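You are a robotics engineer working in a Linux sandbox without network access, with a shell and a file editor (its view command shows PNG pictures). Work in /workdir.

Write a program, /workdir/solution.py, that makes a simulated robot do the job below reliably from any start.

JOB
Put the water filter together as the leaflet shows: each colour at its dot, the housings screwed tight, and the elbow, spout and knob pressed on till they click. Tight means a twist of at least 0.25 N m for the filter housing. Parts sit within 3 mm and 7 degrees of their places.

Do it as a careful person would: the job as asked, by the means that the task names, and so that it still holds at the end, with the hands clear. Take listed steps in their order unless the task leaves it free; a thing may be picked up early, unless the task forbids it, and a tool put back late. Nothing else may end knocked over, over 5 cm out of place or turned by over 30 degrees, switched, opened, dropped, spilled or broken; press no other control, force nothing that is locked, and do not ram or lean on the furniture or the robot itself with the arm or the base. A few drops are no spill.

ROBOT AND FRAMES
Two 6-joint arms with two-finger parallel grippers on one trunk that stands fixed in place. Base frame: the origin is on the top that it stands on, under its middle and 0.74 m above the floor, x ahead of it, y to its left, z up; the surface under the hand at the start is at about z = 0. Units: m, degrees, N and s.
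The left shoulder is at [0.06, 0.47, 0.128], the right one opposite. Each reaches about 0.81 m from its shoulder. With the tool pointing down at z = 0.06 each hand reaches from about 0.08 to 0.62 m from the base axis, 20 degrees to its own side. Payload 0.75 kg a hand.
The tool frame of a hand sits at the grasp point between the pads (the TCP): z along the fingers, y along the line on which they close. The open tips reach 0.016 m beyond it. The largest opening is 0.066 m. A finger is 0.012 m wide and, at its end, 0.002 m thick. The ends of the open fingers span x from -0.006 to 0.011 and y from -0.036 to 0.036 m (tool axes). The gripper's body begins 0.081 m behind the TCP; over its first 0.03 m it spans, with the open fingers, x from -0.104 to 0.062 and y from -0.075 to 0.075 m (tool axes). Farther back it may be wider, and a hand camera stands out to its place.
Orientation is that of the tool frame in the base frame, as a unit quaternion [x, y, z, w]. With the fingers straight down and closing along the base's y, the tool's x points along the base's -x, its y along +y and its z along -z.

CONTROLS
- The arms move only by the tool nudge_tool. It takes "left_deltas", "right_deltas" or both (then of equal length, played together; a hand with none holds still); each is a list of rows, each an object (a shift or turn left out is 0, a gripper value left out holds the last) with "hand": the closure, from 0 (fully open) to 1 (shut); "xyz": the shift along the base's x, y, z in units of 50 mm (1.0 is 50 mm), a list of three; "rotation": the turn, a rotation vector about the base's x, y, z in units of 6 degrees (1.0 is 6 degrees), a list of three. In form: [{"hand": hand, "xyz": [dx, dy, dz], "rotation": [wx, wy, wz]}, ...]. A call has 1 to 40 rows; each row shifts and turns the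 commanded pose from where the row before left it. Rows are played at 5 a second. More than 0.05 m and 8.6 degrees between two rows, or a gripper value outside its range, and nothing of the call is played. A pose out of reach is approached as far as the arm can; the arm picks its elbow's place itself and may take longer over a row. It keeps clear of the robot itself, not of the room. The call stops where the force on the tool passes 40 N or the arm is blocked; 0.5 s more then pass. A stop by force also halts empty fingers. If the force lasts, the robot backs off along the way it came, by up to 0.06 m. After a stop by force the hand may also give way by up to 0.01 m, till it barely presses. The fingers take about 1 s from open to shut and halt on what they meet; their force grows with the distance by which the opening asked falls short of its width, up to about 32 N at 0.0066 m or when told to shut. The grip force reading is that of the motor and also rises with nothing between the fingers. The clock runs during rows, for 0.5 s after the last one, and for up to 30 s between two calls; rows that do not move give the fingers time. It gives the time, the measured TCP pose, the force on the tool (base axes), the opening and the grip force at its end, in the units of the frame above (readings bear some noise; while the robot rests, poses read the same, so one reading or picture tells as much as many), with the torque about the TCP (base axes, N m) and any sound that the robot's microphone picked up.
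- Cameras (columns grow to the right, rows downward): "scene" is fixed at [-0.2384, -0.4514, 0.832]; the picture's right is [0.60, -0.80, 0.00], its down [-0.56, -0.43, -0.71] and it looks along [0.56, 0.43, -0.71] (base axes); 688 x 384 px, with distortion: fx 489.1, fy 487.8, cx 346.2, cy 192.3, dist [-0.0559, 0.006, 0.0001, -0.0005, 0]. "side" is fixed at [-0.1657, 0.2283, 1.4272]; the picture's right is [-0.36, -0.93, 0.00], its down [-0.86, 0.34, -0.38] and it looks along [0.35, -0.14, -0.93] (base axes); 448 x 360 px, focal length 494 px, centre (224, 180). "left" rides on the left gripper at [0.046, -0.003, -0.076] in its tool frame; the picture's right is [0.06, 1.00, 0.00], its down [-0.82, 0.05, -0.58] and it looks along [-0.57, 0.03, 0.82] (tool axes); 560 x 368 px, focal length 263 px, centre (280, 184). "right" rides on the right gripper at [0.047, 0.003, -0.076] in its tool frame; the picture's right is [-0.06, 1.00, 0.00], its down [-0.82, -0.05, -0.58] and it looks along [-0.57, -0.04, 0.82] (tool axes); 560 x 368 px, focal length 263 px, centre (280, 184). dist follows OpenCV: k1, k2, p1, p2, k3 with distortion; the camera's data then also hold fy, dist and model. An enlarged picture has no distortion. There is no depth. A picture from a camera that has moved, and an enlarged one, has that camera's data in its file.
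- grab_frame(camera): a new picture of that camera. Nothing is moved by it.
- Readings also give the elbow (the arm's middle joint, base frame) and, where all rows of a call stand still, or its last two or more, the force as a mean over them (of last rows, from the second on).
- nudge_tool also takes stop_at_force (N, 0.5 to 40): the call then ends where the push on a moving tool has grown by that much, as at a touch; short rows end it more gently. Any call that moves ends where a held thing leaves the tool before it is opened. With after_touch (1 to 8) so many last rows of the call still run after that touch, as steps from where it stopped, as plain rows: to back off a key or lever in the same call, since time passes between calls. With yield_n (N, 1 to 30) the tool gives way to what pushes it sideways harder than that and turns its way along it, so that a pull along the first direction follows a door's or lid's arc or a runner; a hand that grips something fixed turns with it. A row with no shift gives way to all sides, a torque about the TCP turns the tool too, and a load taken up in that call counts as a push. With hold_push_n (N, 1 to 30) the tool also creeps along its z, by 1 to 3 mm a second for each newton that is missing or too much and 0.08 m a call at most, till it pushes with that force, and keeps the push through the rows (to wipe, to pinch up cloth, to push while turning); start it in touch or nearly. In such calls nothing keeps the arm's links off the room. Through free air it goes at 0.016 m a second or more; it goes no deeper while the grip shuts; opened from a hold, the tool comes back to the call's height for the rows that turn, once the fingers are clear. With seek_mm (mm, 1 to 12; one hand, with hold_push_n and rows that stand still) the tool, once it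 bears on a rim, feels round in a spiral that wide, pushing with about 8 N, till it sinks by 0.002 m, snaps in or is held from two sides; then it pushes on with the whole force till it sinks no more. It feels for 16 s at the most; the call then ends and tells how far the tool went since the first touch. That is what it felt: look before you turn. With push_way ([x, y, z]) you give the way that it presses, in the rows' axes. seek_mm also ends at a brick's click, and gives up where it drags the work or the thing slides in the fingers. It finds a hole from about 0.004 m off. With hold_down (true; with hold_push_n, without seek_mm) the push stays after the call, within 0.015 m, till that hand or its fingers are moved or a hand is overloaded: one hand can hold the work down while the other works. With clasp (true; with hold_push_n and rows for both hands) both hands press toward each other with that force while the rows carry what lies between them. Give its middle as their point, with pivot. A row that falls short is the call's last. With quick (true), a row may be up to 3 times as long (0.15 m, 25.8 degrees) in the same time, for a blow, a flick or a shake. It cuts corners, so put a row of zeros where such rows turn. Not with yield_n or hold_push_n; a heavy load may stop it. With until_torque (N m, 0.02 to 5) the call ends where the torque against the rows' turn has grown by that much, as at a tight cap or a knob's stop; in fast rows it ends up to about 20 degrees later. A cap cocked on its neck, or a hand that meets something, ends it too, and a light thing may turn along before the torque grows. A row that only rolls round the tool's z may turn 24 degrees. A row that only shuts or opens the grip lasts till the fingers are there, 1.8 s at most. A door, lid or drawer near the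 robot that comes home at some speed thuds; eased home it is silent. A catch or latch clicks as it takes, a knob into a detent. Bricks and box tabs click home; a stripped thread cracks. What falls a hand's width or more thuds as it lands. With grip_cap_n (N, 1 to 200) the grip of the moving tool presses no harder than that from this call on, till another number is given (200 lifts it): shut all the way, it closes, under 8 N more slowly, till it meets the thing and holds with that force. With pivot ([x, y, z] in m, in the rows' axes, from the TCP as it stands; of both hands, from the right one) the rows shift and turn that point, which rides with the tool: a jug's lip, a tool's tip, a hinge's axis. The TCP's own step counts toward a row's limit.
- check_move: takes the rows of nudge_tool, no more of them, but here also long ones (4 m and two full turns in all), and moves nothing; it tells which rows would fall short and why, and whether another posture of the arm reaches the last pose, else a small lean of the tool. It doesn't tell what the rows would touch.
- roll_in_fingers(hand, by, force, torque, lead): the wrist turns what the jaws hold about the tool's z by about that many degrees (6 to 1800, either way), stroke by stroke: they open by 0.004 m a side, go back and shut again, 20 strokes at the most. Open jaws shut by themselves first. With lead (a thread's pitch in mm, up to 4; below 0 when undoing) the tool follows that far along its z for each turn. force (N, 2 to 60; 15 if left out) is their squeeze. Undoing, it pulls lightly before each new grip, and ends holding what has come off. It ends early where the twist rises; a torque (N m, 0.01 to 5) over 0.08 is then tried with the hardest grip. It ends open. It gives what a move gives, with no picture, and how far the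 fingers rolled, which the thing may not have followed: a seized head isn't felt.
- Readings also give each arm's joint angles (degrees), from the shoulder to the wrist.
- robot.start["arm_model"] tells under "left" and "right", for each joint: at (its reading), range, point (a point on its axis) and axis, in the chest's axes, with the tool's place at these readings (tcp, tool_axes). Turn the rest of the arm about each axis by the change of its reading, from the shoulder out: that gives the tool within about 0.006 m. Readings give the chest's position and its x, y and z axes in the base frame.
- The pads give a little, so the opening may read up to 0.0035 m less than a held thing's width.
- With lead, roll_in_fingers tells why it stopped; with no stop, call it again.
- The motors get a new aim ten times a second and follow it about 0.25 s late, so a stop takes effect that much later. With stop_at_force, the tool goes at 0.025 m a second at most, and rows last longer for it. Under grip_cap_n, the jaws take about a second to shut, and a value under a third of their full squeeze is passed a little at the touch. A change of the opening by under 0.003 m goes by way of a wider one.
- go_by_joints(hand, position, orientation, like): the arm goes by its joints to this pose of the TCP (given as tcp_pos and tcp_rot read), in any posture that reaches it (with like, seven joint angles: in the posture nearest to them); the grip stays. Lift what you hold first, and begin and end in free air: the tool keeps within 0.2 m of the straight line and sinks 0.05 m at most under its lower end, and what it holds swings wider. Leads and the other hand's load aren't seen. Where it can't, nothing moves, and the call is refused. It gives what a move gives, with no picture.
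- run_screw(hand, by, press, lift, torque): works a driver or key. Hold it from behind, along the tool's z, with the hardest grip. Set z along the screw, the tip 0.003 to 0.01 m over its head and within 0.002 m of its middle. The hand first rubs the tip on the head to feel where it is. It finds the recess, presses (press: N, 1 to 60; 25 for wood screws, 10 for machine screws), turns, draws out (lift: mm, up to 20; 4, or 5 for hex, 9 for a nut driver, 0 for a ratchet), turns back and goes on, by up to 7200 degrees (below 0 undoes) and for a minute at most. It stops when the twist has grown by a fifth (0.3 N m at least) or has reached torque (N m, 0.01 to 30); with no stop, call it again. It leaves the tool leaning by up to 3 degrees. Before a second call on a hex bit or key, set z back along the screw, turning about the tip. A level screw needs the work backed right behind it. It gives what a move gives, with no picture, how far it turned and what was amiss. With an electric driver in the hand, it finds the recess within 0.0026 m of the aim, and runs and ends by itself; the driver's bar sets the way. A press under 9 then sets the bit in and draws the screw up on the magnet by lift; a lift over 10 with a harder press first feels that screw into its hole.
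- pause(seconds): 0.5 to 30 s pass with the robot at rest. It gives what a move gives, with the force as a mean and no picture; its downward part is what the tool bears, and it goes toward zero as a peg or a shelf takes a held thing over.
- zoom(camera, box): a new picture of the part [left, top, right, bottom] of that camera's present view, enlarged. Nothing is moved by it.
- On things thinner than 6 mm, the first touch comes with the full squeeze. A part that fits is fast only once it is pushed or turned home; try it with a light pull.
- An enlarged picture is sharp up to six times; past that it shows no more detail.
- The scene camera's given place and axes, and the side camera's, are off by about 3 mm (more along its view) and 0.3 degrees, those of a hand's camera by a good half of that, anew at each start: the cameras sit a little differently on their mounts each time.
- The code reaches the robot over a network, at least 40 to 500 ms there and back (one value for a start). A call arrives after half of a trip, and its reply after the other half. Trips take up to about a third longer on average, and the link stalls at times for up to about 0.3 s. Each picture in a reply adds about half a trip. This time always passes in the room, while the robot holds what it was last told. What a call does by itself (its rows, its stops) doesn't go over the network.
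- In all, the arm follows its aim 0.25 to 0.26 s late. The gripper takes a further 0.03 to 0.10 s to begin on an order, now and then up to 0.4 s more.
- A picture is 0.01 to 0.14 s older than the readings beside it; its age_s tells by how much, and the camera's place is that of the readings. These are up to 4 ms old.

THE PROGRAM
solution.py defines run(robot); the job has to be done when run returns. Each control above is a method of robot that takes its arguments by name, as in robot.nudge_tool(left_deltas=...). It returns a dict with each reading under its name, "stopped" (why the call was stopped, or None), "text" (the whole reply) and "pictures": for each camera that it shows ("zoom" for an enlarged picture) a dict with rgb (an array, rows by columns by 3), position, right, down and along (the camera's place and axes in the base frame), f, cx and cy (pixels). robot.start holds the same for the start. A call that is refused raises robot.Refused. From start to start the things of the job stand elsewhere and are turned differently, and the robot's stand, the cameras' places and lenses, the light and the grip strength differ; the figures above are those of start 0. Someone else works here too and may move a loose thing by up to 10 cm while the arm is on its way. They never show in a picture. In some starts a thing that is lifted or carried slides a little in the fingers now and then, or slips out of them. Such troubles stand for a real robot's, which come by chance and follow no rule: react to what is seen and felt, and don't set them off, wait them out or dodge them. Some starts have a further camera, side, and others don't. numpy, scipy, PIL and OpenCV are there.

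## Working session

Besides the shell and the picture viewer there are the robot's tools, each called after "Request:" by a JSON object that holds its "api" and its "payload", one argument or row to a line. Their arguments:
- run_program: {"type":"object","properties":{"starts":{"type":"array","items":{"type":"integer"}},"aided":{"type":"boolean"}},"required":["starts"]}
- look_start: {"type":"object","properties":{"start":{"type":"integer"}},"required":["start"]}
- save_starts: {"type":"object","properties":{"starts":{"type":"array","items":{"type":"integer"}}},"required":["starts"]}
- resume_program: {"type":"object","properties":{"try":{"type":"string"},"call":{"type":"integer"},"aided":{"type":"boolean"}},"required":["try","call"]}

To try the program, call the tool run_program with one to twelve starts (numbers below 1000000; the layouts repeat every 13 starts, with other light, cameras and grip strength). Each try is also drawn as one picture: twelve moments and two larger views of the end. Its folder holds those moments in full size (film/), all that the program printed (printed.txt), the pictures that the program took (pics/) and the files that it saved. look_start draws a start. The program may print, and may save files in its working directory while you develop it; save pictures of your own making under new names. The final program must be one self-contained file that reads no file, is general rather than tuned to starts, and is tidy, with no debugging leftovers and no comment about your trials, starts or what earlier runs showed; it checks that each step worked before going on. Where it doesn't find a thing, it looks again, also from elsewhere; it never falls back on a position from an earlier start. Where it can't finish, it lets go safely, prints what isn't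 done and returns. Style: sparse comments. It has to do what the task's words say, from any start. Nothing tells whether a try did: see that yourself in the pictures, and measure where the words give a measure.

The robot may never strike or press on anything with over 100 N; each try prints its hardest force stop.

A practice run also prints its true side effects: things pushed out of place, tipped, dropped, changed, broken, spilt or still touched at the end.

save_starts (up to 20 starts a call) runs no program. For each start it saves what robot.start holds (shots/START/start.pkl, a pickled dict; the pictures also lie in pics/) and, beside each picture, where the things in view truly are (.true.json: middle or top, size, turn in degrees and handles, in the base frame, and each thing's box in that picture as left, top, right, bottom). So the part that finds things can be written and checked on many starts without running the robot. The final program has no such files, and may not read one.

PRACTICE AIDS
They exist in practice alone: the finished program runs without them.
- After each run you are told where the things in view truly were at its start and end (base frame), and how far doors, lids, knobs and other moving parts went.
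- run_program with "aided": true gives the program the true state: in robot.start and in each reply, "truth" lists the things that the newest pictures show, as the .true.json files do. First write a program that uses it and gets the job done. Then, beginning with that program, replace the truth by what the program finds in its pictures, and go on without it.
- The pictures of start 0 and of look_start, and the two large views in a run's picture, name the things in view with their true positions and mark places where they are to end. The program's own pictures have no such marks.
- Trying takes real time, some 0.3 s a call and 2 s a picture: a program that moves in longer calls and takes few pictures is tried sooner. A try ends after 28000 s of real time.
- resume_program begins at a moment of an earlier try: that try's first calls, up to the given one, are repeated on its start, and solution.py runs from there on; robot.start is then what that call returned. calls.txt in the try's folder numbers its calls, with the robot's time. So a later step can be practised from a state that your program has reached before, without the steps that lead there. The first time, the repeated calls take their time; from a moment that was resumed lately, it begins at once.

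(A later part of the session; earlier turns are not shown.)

```bash
cd /workdir; find runs | head -60; head -c 3500 runs/002_start1/printed.txt; cat runs/002_start1/calls.txt
```

```text
runs
runs/002_start1
runs/002_start1/z_leaf1.png
runs/002_start1/z_leaf.png
runs/002_start1/film
runs/002_start1/film/01_0s.png
runs/002_start1/film/03_0s.png
runs/002_start1/film/07_2s.png
runs/002_start1/film/06_2s.png
runs/002_start1/film/09_2s.png
runs/002_start1/film/02_0s.png
runs/002_start1/film/00_0s.png
runs/002_start1/film/04_0s.png
runs/002_start1/film/05_0s.png
runs/002_start1/film/10_2s.png
runs/002_start1/film/11_2s.png
runs/002_start1/film/08_2s.png
runs/002_start1/z_base.png
runs/002_start1/z_leaf0.png
runs/002_start1/calls.txt
runs/002_start1/z_leaf3.png
runs/002_start1/solution.py
runs/002_start1/z_leaf2.png
runs/002_start1/z_parts.png
runs/002_start1/printed.txt
runs/002_start1/pics
runs/002_start1/pics/007_zoom.json
runs/002_start1/pics/004_zoom.png
runs/002_start1/pics/000_scene.png
runs/002_start1/pics/003_zoom.json
runs/002_start1/pics/005_zoom.png
runs/002_start1/pics/000_left.json
runs/002_start1/pics/000_left.png
runs/002_start1/pics/002_zoom.json
runs/002_start1/pics/000_scene.json
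runs/002_start1/pics/007_zoom.png
runs/002_start1/pics/000_right.png
runs/002_start1/pics/001_zoom.png
runs/002_start1/pics/001_zoom.json
runs/002_start1/pics/006_zoom.json
runs/002_start1/pics/006_zoom.png
runs/002_start1/pics/004_zoom.json
runs/002_start1/pics/000_side.json
runs/002_start1/pics/003_zoom.png
runs/002_start1/pics/002_zoom.png
runs/002_start1/pics/005_zoom.json
runs/002_start1/pics/000_right.json
runs/002_start1/pics/000_side.png
runs/002_start1/film.png
['Refused', 'start']
[{'name': 'filter base', 'centre': [0.405, 0.015, 0.043], 'size': [0.27, 0.14, 0.062], 'yaw': -90.0, 'tilt': 0, 'foot_top_z': [0.012, 0.074]}, {'name': 'housing seal', 'centre': [0.157, 0.114, 0.003], 'size': [0.055, 0.055, 0.005], 'yaw': 165.0, 'tilt': 0, 'foot_top_z': [0.0, 0.005]}, {'name': 'cartridge washer', 'centre': [0.493, 0.211, 0.015], 'size': [0.03, 0.03, 0.006], 'yaw': 81.0, 'tilt': 0, 'foot_top_z': [0.012, 0.018]}, {'name': 'sediment cartridge', 'centre': [0.502, 0.307, 0.043], 'size': [0.036, 0.036, 0.062], 'yaw': -86.0, 'tilt': 0, 'foot_top_z': [0.012, 0.074]}, {'name': 'cartridge cap', 'centre': [0.122, -0.162, 0.006], 'size': [0.044, 0.044, 0.012], 'yaw': 111.0, 'tilt': 0, 'foot_top_z': [0.0, 0.012]}, {'name': 'housing seal', 'centre': [0.261, 0.208, 0.015], 'size': [0.055, 0.055, 0.005], 'yaw': -63.0, 'tilt': 0, 'foot_top_z': [0.012, 0.017]}, {'name': 'cartridge washer', 'centre': [0.416, 0.292, 0.015], 'size': [0.03, 0.03, 0.006], 'yaw': -12.0, 'tilt': 0, 'foot_top_z': [0.012, 0.018]}, {'name': 'carbon cartridge', 'centre': [0.43, 0.396, 0.043], 'size': [0.036, 0.036, 0.062], 'yaw': -85.0, 'tilt': 0, 'foot_top_z': [0.012, 0.074]}, {'name': 'cartridge cap', 'centre': [0.346, -0.473, 0.006], 'size': [0.044, 0.044, 0.012], 'yaw': 174.0, 'tilt': 0, 'foot_top_z': [0.0, 0.012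]}, {'name': 'housing seal', 'centre': [0.274, 0.11, 0.015], 'size': [0.055, 0.055, 0.005], 'yaw': -153.0, 'tilt': 0, 'foot_top_z': [0.012, 0.017]}, {'name': 'cartridge washer', 'centre': [0.102, 0.226, 0.003], 'size': [0.03, 0.03, 0.006], 'yaw': 176.0, 'tilt': 0, 'foot_top_z': [0.0, 0.006]}, {'name': 'mineral cartridge', 'centre': [0.17, 0.209, 0.031], 'size': [0.036, 0.036, 0.062], 'yaw': -23.0, 'tilt': 0, 'foot_top_z': [0.0, 0.062]}, {'name': 'cartridge cap', 'centre': [0.529, -0.349, 0.013], 'size': [0.044, 0.044, 0.012], 'yaw': 129.0, 'tilt': 21, 'foot_top_z': [-0.003, 0.03]}, {'name': 'flow limiter', 'centre': [0.202, -0.027, 0.009], 'size': [0.014, 0.014, 0.018], 'yaw': -26.0, 'tilt': 0, 'foot_top_z': [0.0, 0.018]}, {'name': 'check valve', 'centre': [0.235, -0.239, 0.021], 'size': [0.014, 0.014, 0.018], 'yaw': -54.0, 'tilt': 0, 'foot_top_z': [0.012, 0.03]}, {'name': 'filter housing', 'centre': [0.45, -0.175, 0.057], 'size': [0.054, 0.054, 0.089], 'yaw': -90.0, 'tilt': 0, 'foot_top_z': [0.012, 0.101]}]
z_leaf {'position': array([-0.2611,  0.458 ,  0.9157]), 'right': array([-0.6818, -0.7316,  0.    ]), 'down': array([-0.5382,  0.5016, -0.6773]), 'along': array([ 0.4955, -0.4617, -0.7357]), 'f': 930.6, 'cx': 570.8, 'cy': 320.2, 'age_s': 0.033, 'rgb': (382, 688, 3)}
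2.20 times; it has an f, cx and cy of its own
dict_keys(['stopped', 'text', '2.20 times; it has an f, cx and cy of its own', 'truth', 'pictures'])
z_leaf0 {'position': array([-0.2611,  0.458 ,  0.9157]), 'right': array([-0.6818, -0.7316,  0.    ]), 'down': array([-0.5382,  0.5016, -0.6773]), 'along': array([ 0.4955, -0.4617, -0.7357]), 'f': 2253.8, 'cx': 1105.4, 'cy': 555.6, 'age_s': 0.04, 'rgb': (382, 688, 3)}
z_leaf1 {'position': array([-0.2611,  0.458 ,  0.9157]), 'right': array([-0.6818, -0.7316,  0.    ]), 'down': array([-0.5382,  0.5016, -0.6773]), 'along': array([ 0.4955, -0.4617, -0.7357]), 'f': 2256.4, 'cx': 727.7, 'cy': 743.1, 'age_s': 0.037, 'rgb': (382, 688, 3)}
z_leaf2 {'position': array([-0.2611,  0.458 ,  0.9157]), 'right': array([-0.6818, -0.7316,  0.    ]), 'down': array([-0.5382,  0.5016, -0.6773]), 'along': array([ 0.4955, -0.4617, -0.7357]), 'f': 21 0.1 s zoom
2 0.2 s zoom
3 0.3 s zoom
4 0.5 s zoom
5 0.6 s zoom
6 0.8 s zoom
7 0.9 s zoom
8 2.1 s nudge_tool
```

```bash
cd /workdir/runs/002_start1; python3 -c "
import cv2,numpy as np
i=[cv2.imread(f'z_{n}.png') for n in ['leaf0','leaf1','leaf2','leaf3','base','parts']]
cv2.imwrite('/workdir/pics/t.png',np.vstack([np.hstack(i[0:2]),np.hstack(i[2:4]),np.hstack(i[4:6])]))"
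```

```text
(no output)
```

View /workdir/pics/t.png

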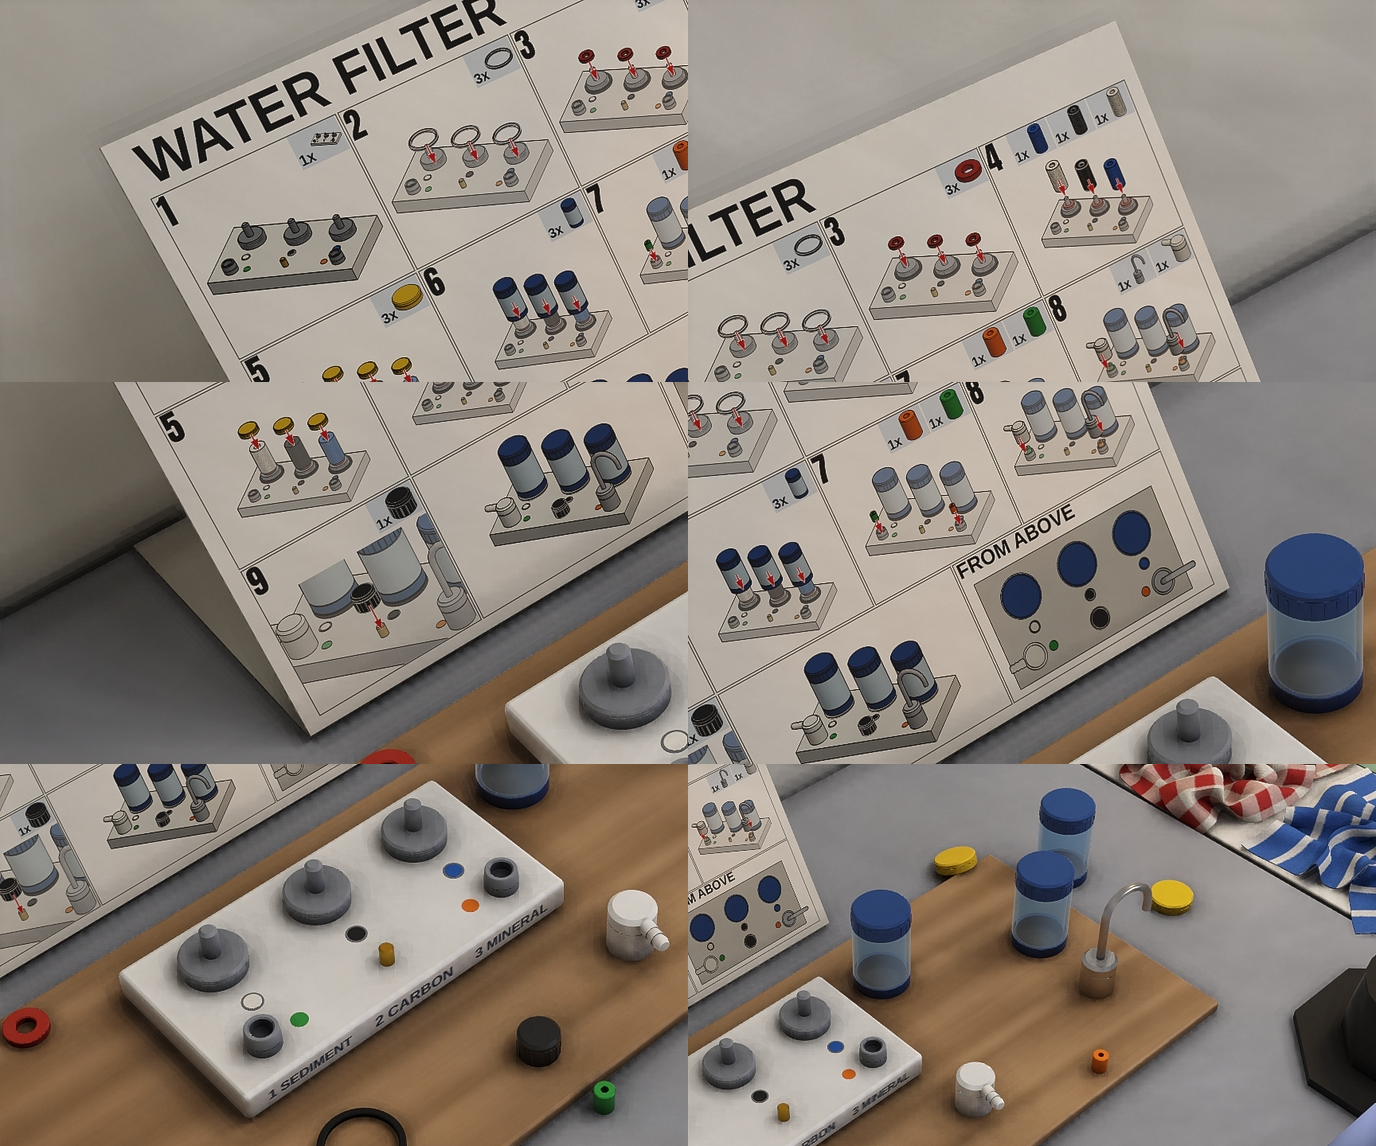

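View /workdir/runs/002_start1/film.png

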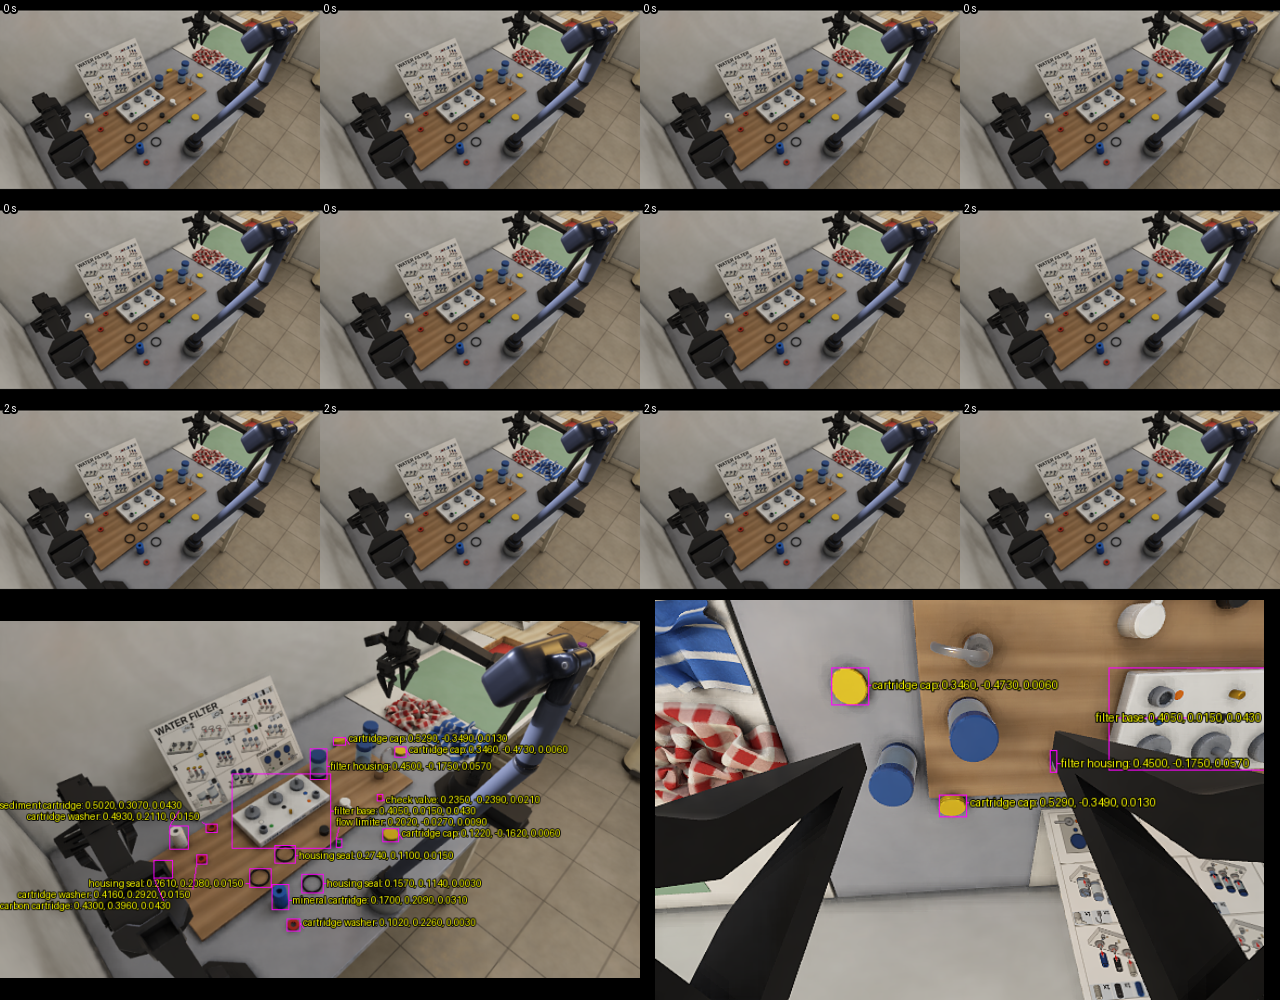

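```bash
cd /workdir; cat > solution.py <<'E'
import numpy as np, cv2, pickle, time, os
from scipy.spatial.transform import Rotation as Rot
def run(robot):
    print(os.getcwd(), os.cpu_count())
    def sh(r,h='left'): print(r['clock'], r['stopped'], r[h+'_tcp_pos'], np.round((Rot.from_quat(r[h+'_tcp_rot'])*Rot.from_quat([0,1,0,0]).inv()).as_rotvec(degrees=True),1), r[h+'_force'], r[h+'_joint angles'], round(time.time()-t0,1))
    t0=time.time()
    sh(robot.start)
    for k in range(3):
        r=robot.nudge_tool(left_deltas=[{'xyz':[0,0,0.2]}]*3); sh(r)
        r=robot.nudge_tool(left_deltas=[{'xyz':[0,0,0]}]*3); sh(r)
    for k in range(10):
        r=robot.nudge_tool(left_deltas=[{'xyz':[0,0,-0.04]}]); sh(r)
    r=robot.nudge_tool(left_deltas=[{'xyz':[0,-0.5,0]}]*12); sh(r)
    r=robot.pause(seconds=2); sh(r)
    for k in range(10):
        r=robot.nudge_tool(left_deltas=[{'xyz':[0,0.02,0]}]); sh(r)
    for k in range(10):
        r=robot.nudge_tool(left_deltas=[{'xyz':[0.02,0,0]}]); sh(r)
    for k in range(10):
        r=robot.nudge_tool(left_deltas=[{'xyz':[-0.02,0,0]}]); sh(r)
    print(robot.check_move(left_deltas=[{'xyz':[1,-2,0]},{'xyz':[1,-2,0]}])['text'])
    print(robot.check_move(left_deltas=[{'xyz':[-6,-3,-3]}])['text'])
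    print(robot.check_move(left_deltas=[{'xyz':[-0.2,0,0]}]))
    r=robot.grab_frame(camera='left'); print(r['text'], r.keys(), time.time()-t0)
    r=robot.zoom(camera='left',box=[200,100,340,192]); print(r['text'], time.time()-t0)
    r=robot.nudge_tool(left_deltas=[{'xyz':[0,0,0]}]*40); sh(r)
E
```

```text
(no output)
```

Request:
{"api": "run_program", "payload": {
  "starts": [1]
}}

```text
start 1: the program ran to its end; ended at 54 s after 54 calls; force stops 0; side effects: none; picture: runs/003_start1/film.png
truly, at the start (base frame, m): filter base middle [0.405, 0.015, 0.043], turned -90.0 degrees; housing seal middle [0.157, 0.114, 0.003], turned 165.0 degrees; cartridge washer middle [0.493, 0.211, 0.015], turned 81.0 degrees; sediment cartridge middle [0.502, 0.307, 0.043], turned -86.0 degrees; cartridge cap middle [0.122, -0.162, 0.006], turned 111.0 degrees; housing seal middle [0.261, 0.208, 0.015], turned -63.0 degrees; cartridge washer middle [0.416, 0.292, 0.015], turned -12.0 degrees; carbon cartridge middle [0.43, 0.396, 0.043], turned -85.0 degrees; cartridge cap middle [0.346, -0.473, 0.006], turned 174.0 degrees; housing seal middle [0.274, 0.11, 0.015], turned -153.0 degrees; cartridge washer middle [0.102, 0.226, 0.003], turned 176.0 degrees; mineral cartridge middle [0.17, 0.209, 0.031], turned -23.0 degrees; cartridge cap middle [0.529, -0.349, 0.013], turned 129.0 degrees; flow limiter middle [0.202, -0.027, 0.009], turned -26.0 degrees; check valve middle [0.235, -0.239, 0.021], turned -54.0 degrees; filter housing middle [0.45, -0.175, 0.057], turned -90.0 degrees
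truly, at the end (base frame, m): filter base middle [0.405, 0.015, 0.043], turned -90.0 degrees; housing seal middle [0.157, 0.114, 0.003], turned 165.0 degrees; cartridge washer middle [0.493, 0.211, 0.015], turned 81.0 degrees; sediment cartridge middle [0.502, 0.307, 0.043], turned -86.0 degrees; cartridge cap middle [0.122, -0.162, 0.006], turned 111.0 degrees; housing seal middle [0.261, 0.208, 0.015], turned -63.0 degrees; cartridge washer middle [0.416, 0.292, 0.015], turned -12.0 degrees; carbon cartridge middle [0.43, 0.396, 0.043], turned -85.0 degrees; cartridge cap middle [0.346, -0.473, 0.006], turned 174.0 degrees; housing seal middle [0.274, 0.11, 0.015], turned -153.0 degrees; cartridge washer middle [0.102, 0.226, 0.003], turned 176.0 degrees; mineral cartridge middle [0.17, 0.209, 0.031], turned -23.0 degrees; cartridge cap middle [0.529, -0.349, 0.013], turned 129.0 degrees; flow limiter middle [0.202, -0.027, 0.009], turned -26.0 degrees; check valve middle [0.235, -0.239, 0.021], turned -54.0 degrees; filter housing middle [0.45, -0.175, 0.057], turned -90.0 degrees
0.1756, 0.2656] [ 1.5  1.6 -0.1] [-2.6, 1.7, -2.8] [41.1, 21.7, 0.0, 52.7, -0.1, 107.8, 40.9] 35.9
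32.5 None [0.3985, 0.1761, 0.2681] [ 1.3  1.3 -0.1] [-3.3, 1.9, -3.2] [41.0, 21.8, 0.0, 52.2, -0.1, 108.0, 40.8] 36.6
33.4 None [0.4002, 0.1762, 0.2698] [ 1.1  1.  -0.1] [-2.6, 3.3, -2.5] [40.8, 21.9, 0.0, 51.5, -0.1, 108.1, 40.6] 37.6
34.2 None [0.4003, 0.1762, 0.2698] [ 1.1  1.  -0.1] [-3.8, 3.2, -3.1] [40.8, 21.9, 0.0, 51.5, -0.1, 108.1, 40.6] 38.3
35.0 None [0.401, 0.1756, 0.2694] [ 1.1  1.  -0.1] [-4.0, 3.5, -3.9] [40.8, 22.2, 0.0, 51.1, -0.1, 108.3, 40.6] 39.0
35.8 None [0.4021, 0.1763, 0.2696] [ 1.1  1.  -0.1] [-4.0, 2.4, -2.8] [40.7, 22.3, 0.0, 51.1, 0.0, 108.3, 40.5] 40.5
36.6 None [0.4025, 0.1768, 0.2696] [ 1.1  1.  -0.2] [-4.6, 2.8, -2.2] [40.6, 22.3, 0.0, 51.0, 0.0, 108.3, 40.3] 41.2
37.4 None [0.4026, 0.1768, 0.2697] [ 1.1  1.  -0.2] [-4.2, 3.0, -1.7] [40.6, 22.3, 0.0, 51.0, 0.0, 108.3, 40.3] 42.0
38.2 None [0.4028, 0.1767, 0.2697] [ 1.   1.1 -0.2] [-0.4, 0.2, -1.3] [40.5, 22.3, 0.0, 51.0, 0.0, 108.2, 40.3] 42.7
39.0 None [0.4032, 0.177, 0.2692] [ 0.9  1.  -0.2] [1.5, -1.0, 2.2] [40.5, 22.3, 0.0, 51.0, 0.0, 108.1, 40.3] 43.6
39.8 None [0.403, 0.1766, 0.2685] [ 1.   1.  -0.2] [2.9, -2.2, 2.2] [40.5, 22.3, 0.0, 51.2, 0.0, 108.0, 40.3] 44.5
40.5 None [0.4029, 0.1768, 0.2665] [ 1.1  1.3 -0.2] [4.6, -3.4, 1.9] [40.5, 22.3, 0.0, 51.7, 0.0, 107.8, 40.3] 45.4
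41.3 None [0.4028, 0.1768, 0.2664] [ 1.1  1.3 -0.2] [3.1, -3.2, 2.5] [40.5, 22.3, 0.0, 51.7, 0.0, 107.8, 40.3] 46.7
42.1 None [0.4026, 0.1772, 0.2652] [ 1.3  1.4 -0.1] [3.4, -3.0, 1.9] [40.5, 22.2, 0.0, 52.0, 0.0, 107.7, 40.3] 47.4
42.9 None [0.4019, 0.1778, 0.263] [ 1.5  1.6 -0.1] [4.9, -3.9, 2.2] [40.5, 22.1, 0.0, 52.6, 0.0, 107.4, 40.3] 48.1
43.7 None [0.4016, 0.178, 0.2638] [1.4 1.5 0. ] [4.5, -4.0, 1.7] [40.6, 21.9, 0.0, 52.7, 0.0, 107.4, 40.5] 49.0
44.5 None [0.3999, 0.1781, 0.264] [1.4 1.5 0.1] [4.3, -3.5, 3.0] [40.7, 21.6, 0.0, 53.1, 0.0, 107.4, 40.7] 49.9
left hand would fall short: row 1, 2 (row 1: joint 5 at its end (1 is at the shoulder); short by 0.058 m and 0.0 degrees; no clear posture reaches the last pose from here)
every row is in reach
{'stopped': None, 'text': 'every row is in reach', 'every row is in reach': '', 'pictures': {}}
taken dict_keys(['stopped', 'text', 'taken', 'pictures']) 51.403403759002686
4.00 times; it has an f, cx and cy of its own 52.066112756729126
53.5 None [0.3985, 0.1779, 0.2647] [1.4 1.5 0. ] [3.4, -2.8, 2.4] [40.8, 21.4, 0.0, 53.4, 0.0, 107.3, 40.7] 59.5
```

```bash
cd /workdir; cat runs/003*/printed.txt
```

```text
/workdir/runs/003_start1 2
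0.0 None [0.394, 0.4684, 0.2017] [ 0.1  1.3 -0.1] [0.3, 0.7, -0.7] [0.4, -3.7, 0.0, 99.4, -0.1, 85.5, 0.2] 0.0
1.2 None [0.3927, 0.4685, 0.2261] [ 0.1  1.9 -0.1] [-1.5, 0.1, -2.1] [0.3, -3.7, 0.0, 94.7, -0.1, 91.0, 0.2] 1.5
2.4 None [0.3928, 0.4685, 0.2266] [ 0.1  1.9 -0.1] [-1.6, -0.1, -1.5] [0.3, -3.7, 0.0, 94.6, -0.1, 91.1, 0.2] 2.6
3.5 None [0.3928, 0.4685, 0.2587] [0.1 1.6 0. ] [-3.0, -0.4, -1.6] [0.3, -3.7, 0.0, 88.5, -0.1, 96.8, 0.2] 4.1
4.7 None [0.3929, 0.4685, 0.2591] [0.1 1.6 0. ] [-1.4, 0.3, -2.6] [0.3, -3.7, 0.0, 88.5, -0.1, 96.9, 0.2] 5.3
5.9 None [0.3942, 0.4688, 0.2905] [0.1 1.4 0. ] [-2.8, 1.3, -3.0] [0.3, -2.9, 0.0, 81.4, -0.1, 102.8, 0.2] 6.5
7.1 None [0.3944, 0.4688, 0.2908] [0.1 1.4 0. ] [-3.7, -0.1, -2.7] [0.3, -2.8, 0.0, 81.3, -0.1, 102.9, 0.2] 8.2
7.9 None [0.3949, 0.4687, 0.2907] [0.1 1.1 0. ] [-1.5, 0.0, -2.2] [0.3, -2.8, 0.0, 81.3, -0.1, 102.7, 0.2] 8.9
8.8 None [0.396, 0.4685, 0.2907] [0.1 0.8 0. ] [1.2, 0.1, 1.5] [0.3, -2.8, 0.0, 81.3, -0.1, 102.3, 0.2] 9.7
9.5 None [0.3963, 0.4686, 0.2888] [0.1 0.7 0. ] [1.0, 0.2, 1.8] [0.3, -2.8, 0.0, 81.7, -0.1, 101.9, 0.2] 10.6
10.3 None [0.3966, 0.4686, 0.2861] [0.1 0.9 0. ] [2.0, 0.4, 1.3] [0.3, -2.8, 0.0, 82.2, -0.1, 101.5, 0.2] 11.4
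11.1 None [0.3968, 0.4685, 0.2831] [0.1 1.  0. ] [1.9, 0.0, 2.2] [0.3, -2.8, 0.0, 82.8, -0.1, 101.1, 0.2] 12.2
11.9 None [0.3966, 0.4685, 0.2806] [0.1 1.1 0. ] [2.1, 0.3, 1.5] [0.3, -2.8, 0.0, 83.2, -0.1, 100.7, 0.2] 13.7
12.7 None [0.397, 0.4687, 0.2795] [0.1 1.1 0. ] [1.4, 0.3, 1.4] [0.3, -2.8, 0.0, 83.5, -0.1, 100.4, 0.2] 14.5
13.5 None [0.397, 0.4687, 0.2768] [0.1 1.1 0. ] [3.0, 0.1, 2.6] [0.3, -2.8, 0.0, 84.0, -0.1, 100.0, 0.2] 15.3
14.3 None [0.3977, 0.4686, 0.2744] [0.1 1.1 0. ] [2.6, 0.0, 1.5] [0.3, -2.8, 0.0, 84.5, -0.1, 99.5, 0.2] 16.2
15.1 None [0.3977, 0.4686, 0.2721] [0.1 1.1 0. ] [2.4, 0.7, 1.8] [0.3, -2.8, 0.0, 84.9, -0.1, 99.1, 0.2] 17.2
18.0 None [0.3961, 0.1693, 0.269] [ 1.1  1.1 -0.2] [-3.8, 3.1, -2.5] [41.9, 22.4, 0.0, 51.0, -0.1, 108.2, 41.6] 20.5
20.6 None [0.3963, 0.1686, 0.2689] [ 1.1  1.1 -0.2] [-1.5, 2.6, -0.7] [41.9, 22.5, 0.0, 50.8, -0.1, 108.3, 41.7] 23.6
21.4 None [0.3964, 0.1684, 0.2689] [ 1.1  1.  -0.2] [0.6, 1.5, -0.4] [41.9, 22.5, 0.0, 50.8, -0.1, 108.2, 41.7] 24.4
22.2 None [0.3967, 0.1682, 0.2688] [ 1.   0.9 -0.2] [1.8, -0.8, 1.8] [41.9, 22.5, 0.0, 50.8, -0.1, 108.1, 41.7] 25.2
23.0 None [0.3967, 0.1683, 0.2657] [ 1.1  1.1 -0.2] [3.2, -3.0, 2.6] [41.9, 22.5, 0.0, 51.4, -0.1, 107.8, 41.7] 26.0
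23.8 None [0.3966, 0.1684, 0.2649] [ 1.3  1.3 -0.2] [3.8, -2.9, 3.0] [41.9, 22.5, 0.0, 51.6, -0.1, 107.8, 41.7] 26.7
24.6 None [0.3964, 0.1686, 0.2648] [ 1.3  1.3 -0.2] [2.0, -0.8, 1.2] [41.9, 22.5, 0.0, 51.6, -0.1, 107.8, 41.6] 28.2
25.4 None [0.3961, 0.1691, 0.2641] [ 1.5  1.5 -0.2] [4.2, -4.0, 1.7] [41.9, 22.5, 0.0, 51.9, -0.1, 107.8, 41.6] 29.2
26.1 None [0.3965, 0.1702, 0.2636] [ 1.5  1.6 -0.2] [4.5, -4.5, 2.7] [41.7, 22.3, 0.0, 52.1, -0.1, 107.7, 41.5] 29.9
27.0 None [0.3967, 0.1718, 0.2642] [ 1.5  1.5 -0.2] [5.5, -4.5, 2.9] [41.6, 22.2, 0.0, 52.2, -0.1, 107.7, 41.3] 30.8
27.8 None [0.3964, 0.1722, 0.2636] [ 1.5  1.5 -0.2] [3.8, -4.5, 2.4] [41.6, 21.9, 0.0, 52.7, -0.1, 107.5, 41.3] 31.6
28.6 None [0.3966, 0.1735, 0.2641] [ 1.5  1.5 -0.1] [3.9, -4.0, 2.8] [41.4, 21.8, 0.0, 53.0, -0.1, 107.4, 41.2] 32.5
29.4 None [0.3966, 0.1738, 0.2642] [ 1.5  1.6 -0.1] [0.9, -1.4, 0.0] [41.4, 21.7, 0.0, 53.0, -0.1, 107.5, 41.1] 33.1
30.2 None [0.3967, 0.174, 0.2643] [ 1.5  1.6 -0.1] [1.1, -1.8, -0.3] [41.3, 21.7, 0.0, 53.0, -0.1, 107.5, 41.1] 34.6
30.9 None [0.3972, 0.1754, 0.2643] [ 1.6  1.7 -0.1] [-2.5, 0.8, -2.6] [41.2, 21.7, 0.0, 52.9, -0.1, 107.6, 41.0] 35.3
31.8 None [0.3974, 0.1756, 0.2656] [ 1.5  1.6 -0.1] [-2.6, 1.7, -2.8] [41.1, 21.7, 0.0, 52.7, -0.1, 107.8, 40.9] 35.9
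32.5 None [0.3985, 0.1761, 0.2681] [ 1.3  1.3 -0.1] [-3.3, 1.9, -3.2] [41.0, 21.8, 0.0, 52.2, -0.1, 108.0, 40.8] 36.6
33.4 None [0.4002, 0.1762, 0.2698] [ 1.1  1.  -0.1] [-2.6, 3.3, -2.5] [40.8, 21.9, 0.0, 51.5, -0.1, 108.1, 40.6] 37.6
34.2 None [0.4003, 0.1762, 0.2698] [ 1.1  1.  -0.1] [-3.8, 3.2, -3.1] [40.8, 21.9, 0.0, 51.5, -0.1, 108.1, 40.6] 38.3
35.0 None [0.401, 0.1756, 0.2694] [ 1.1  1.  -0.1] [-4.0, 3.5, -3.9] [40.8, 22.2, 0.0, 51.1, -0.1, 108.3, 40.6] 39.0
35.8 None [0.4021, 0.1763, 0.2696] [ 1.1  1.  -0.1] [-4.0, 2.4, -2.8] [40.7, 22.3, 0.0, 51.1, 0.0, 108.3, 40.5] 40.5
36.6 None [0.4025, 0.1768, 0.2696] [ 1.1  1.  -0.2] [-4.6, 2.8, -2.2] [40.6, 22.3, 0.0, 51.0, 0.0, 108.3, 40.3] 41.2
37.4 None [0.4026, 0.1768, 0.2697] [ 1.1  1.  -0.2] [-4.2, 3.0, -1.7] [40.6, 22.3, 0.0, 51.0, 0.0, 108.3, 40.3] 42.0
38.2 None [0.4028, 0.1767, 0.2697] [ 1.   1.1 -0.2] [-0.4, 0.2, -1.3] [40.5, 22.3, 0.0, 51.0, 0.0, 108.2, 40.3] 42.7
39.0 None [0.4032, 0.177, 0.2692] [ 0.9  1.  -0.2] [1.5, -1.0, 2.2] [40.5, 22.3, 0.0, 51.0, 0.0, 108.1, 40.3] 43.6
39.8 None [0.403, 0.1766, 0.2685] [ 1.   1.  -0.2] [2.9, -2.2, 2.2] [40.5, 22.3, 0.0, 51.2, 0.0, 108.0, 40.3] 44.5
40.5 None [0.4029, 0.1768, 0.2665] [ 1.1  1.3 -0.2] [4.6, -3.4, 1.9] [40.5, 22.3, 0.0, 51.7, 0.0, 107.8, 40.3] 45.4
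41.3 None [0.4028, 0.1768, 0.2664] [ 1.1  1.3 -0.2] [3.1, -3.2, 2.5] [40.5, 22.3, 0.0, 51.7, 0.0, 107.8, 40.3] 46.7
42.1 None [0.4026, 0.1772, 0.2652] [ 1.3  1.4 -0.1] [3.4, -3.0, 1.9] [40.5, 22.2, 0.0, 52.0, 0.0, 107.7, 40.3] 47.4
42.9 None [0.4019, 0.1778, 0.263] [ 1.5  1.6 -0.1] [4.9, -3.9, 2.2] [40.5, 22.1, 0.0, 52.6, 0.0, 107.4, 40.3] 48.1
43.7 None [0.4016, 0.178, 0.2638] [1.4 1.5 0. ] [4.5, -4.0, 1.7] [40.6, 21.9, 0.0, 52.7, 0.0, 107.4, 40.5] 49.0
44.5 None [0.3999, 0.1781, 0.264] [1.4 1.5 0.1] [4.3, -3.5, 3.0] [40.7, 21.6, 0.0, 53.1, 0.0, 107.4, 40.7] 49.9
left hand would fall short: row 1, 2 (row 1: joint 5 at its end (1 is at the shoulder); short by 0.058 m and 0.0 degrees; no clear posture reaches the last pose from here)
every row is in reach
{'stopped': None, 'text': 'every row is in reach', 'every row is in reach': '', 'pictures': {}}
taken dict_keys(['stopped', 'text', 'taken', 'pictures']) 51.403403759002686
4.00 times; it has an f, cx and cy of its own 52.066112756729126
53.5 None [0.3985, 0.1779, 0.2647] [1.4 1.5 0. ] [3.4, -2.8, 2.4] [40.8, 21.4, 0.0, 53.4, 0.0, 107.3, 40.7] 59.5
```

```bash
mkdir -p /workdir/dev; cd /workdir
cat > dev/lib0.py <<'E'
import numpy as np, cv2, pickle, time, os
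from scipy.spatial.transform import Rotation as Rot
SH={'left':np.array([0.06,0.47,0.128]),'right':np.array([0.06,-0.47,0.128])}
def tool(yaw,pitch=0,roll=0):
    # yaw: azimuth that the tool's -x points to; pitch leans the fingers that way
    return (Rot.from_euler('z',yaw,degrees=True)*Rot.from_euler('y',180-pitch,degrees=True)*Rot.from_euler('z',roll,degrees=True)).as_matrix()
def az(h,p): d=np.array(p)-SH[h]; return np.degrees(np.arctan2(d[1],d[0]))
class Bot:
    def __init__(s,robot):
        s.r=robot; s.st=dict(robot.start); s.log=[]; s.n=0; s.t0=time.time()
        s.cmd={h:s.pose(h) for h in SH}
        s.log.append(('start',{},{k:v for k,v in s.st.items() if k!='pictures'},None))
    def pose(s,h): return np.array(s.st[h+'_tcp_pos']),Rot.from_quat(s.st[h+'_tcp_rot']).as_matrix()
    def call(s,name,**k):
        r=getattr(s.r,name)(**k); s.n+=1
        if 'clock' in r: s.st=r
        s.log.append((name,k,{a:b for a,b in r.items() if a!='pictures'},{h:(c[0].copy(),c[1].copy()) for h,c in s.cmd.items()}))
        return r
    def save(s): pickle.dump(s.log,open('log.pkl','wb'))
    def rows(s,h,p,R,step=0.045,ang=8):
        p0,R0=s.cmd[h]; p=np.array(p,float)
        rv=Rot.from_matrix(R@R0.T).as_rotvec(degrees=True); d=p-p0
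        n=max(1,int(np.ceil(max(np.linalg.norm(d)/step,np.linalg.norm(rv)/ang))))
        s.cmd[h]=(p,R)
        return [{'xyz':list(d/n/0.05),'rotation':list(rv/n/6)} for i in range(n)]
    def go(s,h,*ways,still=0,step=0.045,**k):
        rows=[]
        for p,R in ways: rows+=s.rows(h,p,R,step)
        rows+=[{}]*0+[{'xyz':[0,0,0]}]*still
        for i in range(0,len(rows),40):
            r=s.call('nudge_tool',**{h+'_deltas':rows[i:i+40]},**k)
        s.show(h,r); return r
    def grip(s,h,v,n=1,**k):
        r=s.call('nudge_tool',**{h+'_deltas':[{'hand':v}]*n},**k); s.show(h,r); return r
    def show(s,h,r):
        p,R=s.pose(h); c=s.cmd[h]
        print(s.n,r['clock'],h,r['stopped'],p,'lag',np.round((p-c[0])*1e3,1),np.round(Rot.from_matrix(R@c[1].T).as_rotvec(degrees=True),1),'F',r[h+'_force'],'T',r[h+'_wrist_torque'],'gap',r[h+'_finger_gap'],r[h+'_grip_force'],r[h+'_joint angles'],[l for l in r['text'].split('\n') if not l.startswith(('left','right','chest','clock'))] or '')
    def pic(s,c): return s.call('grab_frame',camera=c)['pictures'][c]
    def zoom(s,c,box): return s.call('zoom',camera=c,box=[float(b) for b in box])['pictures']['zoom']
    def zoom_at(s,c,cam,P,k):
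        d=np.array(P)-cam['position']; z=d@cam['along']; u=cam['cx']+cam['f']*(d@cam['right'])/z; v=cam['cy']+cam['f']*(d@cam['down'])/z
        H,W=cam['rgb'].shape[:2]; w,h=W/k/2,H/k/2
        u=np.clip(u,w,W-w); v=np.clip(v,h,H-h)
        return s.zoom(c,[u-w,v-h,u+w,v+h])
    def look(s,h,P,dist,yaw,pitch,off=0):
        # tool pose that puts P on a ray 'off' degrees above the picture's middle
        R=tool(yaw,pitch); a=np.radians(35-off); ray=np.array([-np.sin(a),0,np.cos(a)])
        return np.array(P)-R@(np.array([0.046,0,-0.076])+dist*ray),R
E
cat > solution.py <<'E'
import sys; sys.path.insert(0,'/workdir/dev')
from lib0 import *
def run(robot):
    b=Bot(robot); print('t0',time.time())
    base=[t for t in robot.start['truth'] if t['name']=='filter base'][0]; B=np.array(base['centre'])
    rng=np.random.default_rng(5)
    for h,sg in (('right',-1),('left',1)):
        o='left' if h=='right' else 'right'
        b.go(o,([0.25,-0.42*sg,0.25],tool(0)))
        for i in range(14):
            for _ in range(1000):
                yaw=az(h,B)+rng.uniform(-70,70); pitch=rng.uniform(-10,35)
                p,R=b.look(h,B+[0,rng.uniform(-.04,.04),0],rng.uniform(0.24,0.36),yaw,pitch,off=17)
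                w=p-R[:,2]*0.2
                if np.linalg.norm(w-SH[h])<0.58 and p[2]>0.14 and p[0]<0.44 and np.hypot(*w[:2])>0.22 and np.hypot(*p[:2])>0.2: break
            b.go(h,(p,R),still=1); b.pic(h)
        b.save()
    print('t1',time.time())
E
(for i in $(seq 1 30); do sleep 10; top -b -n1 | head -12 | tail -6; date; done > /tmp/top.txt 2>&1 &)
```

```text
(no output)
```

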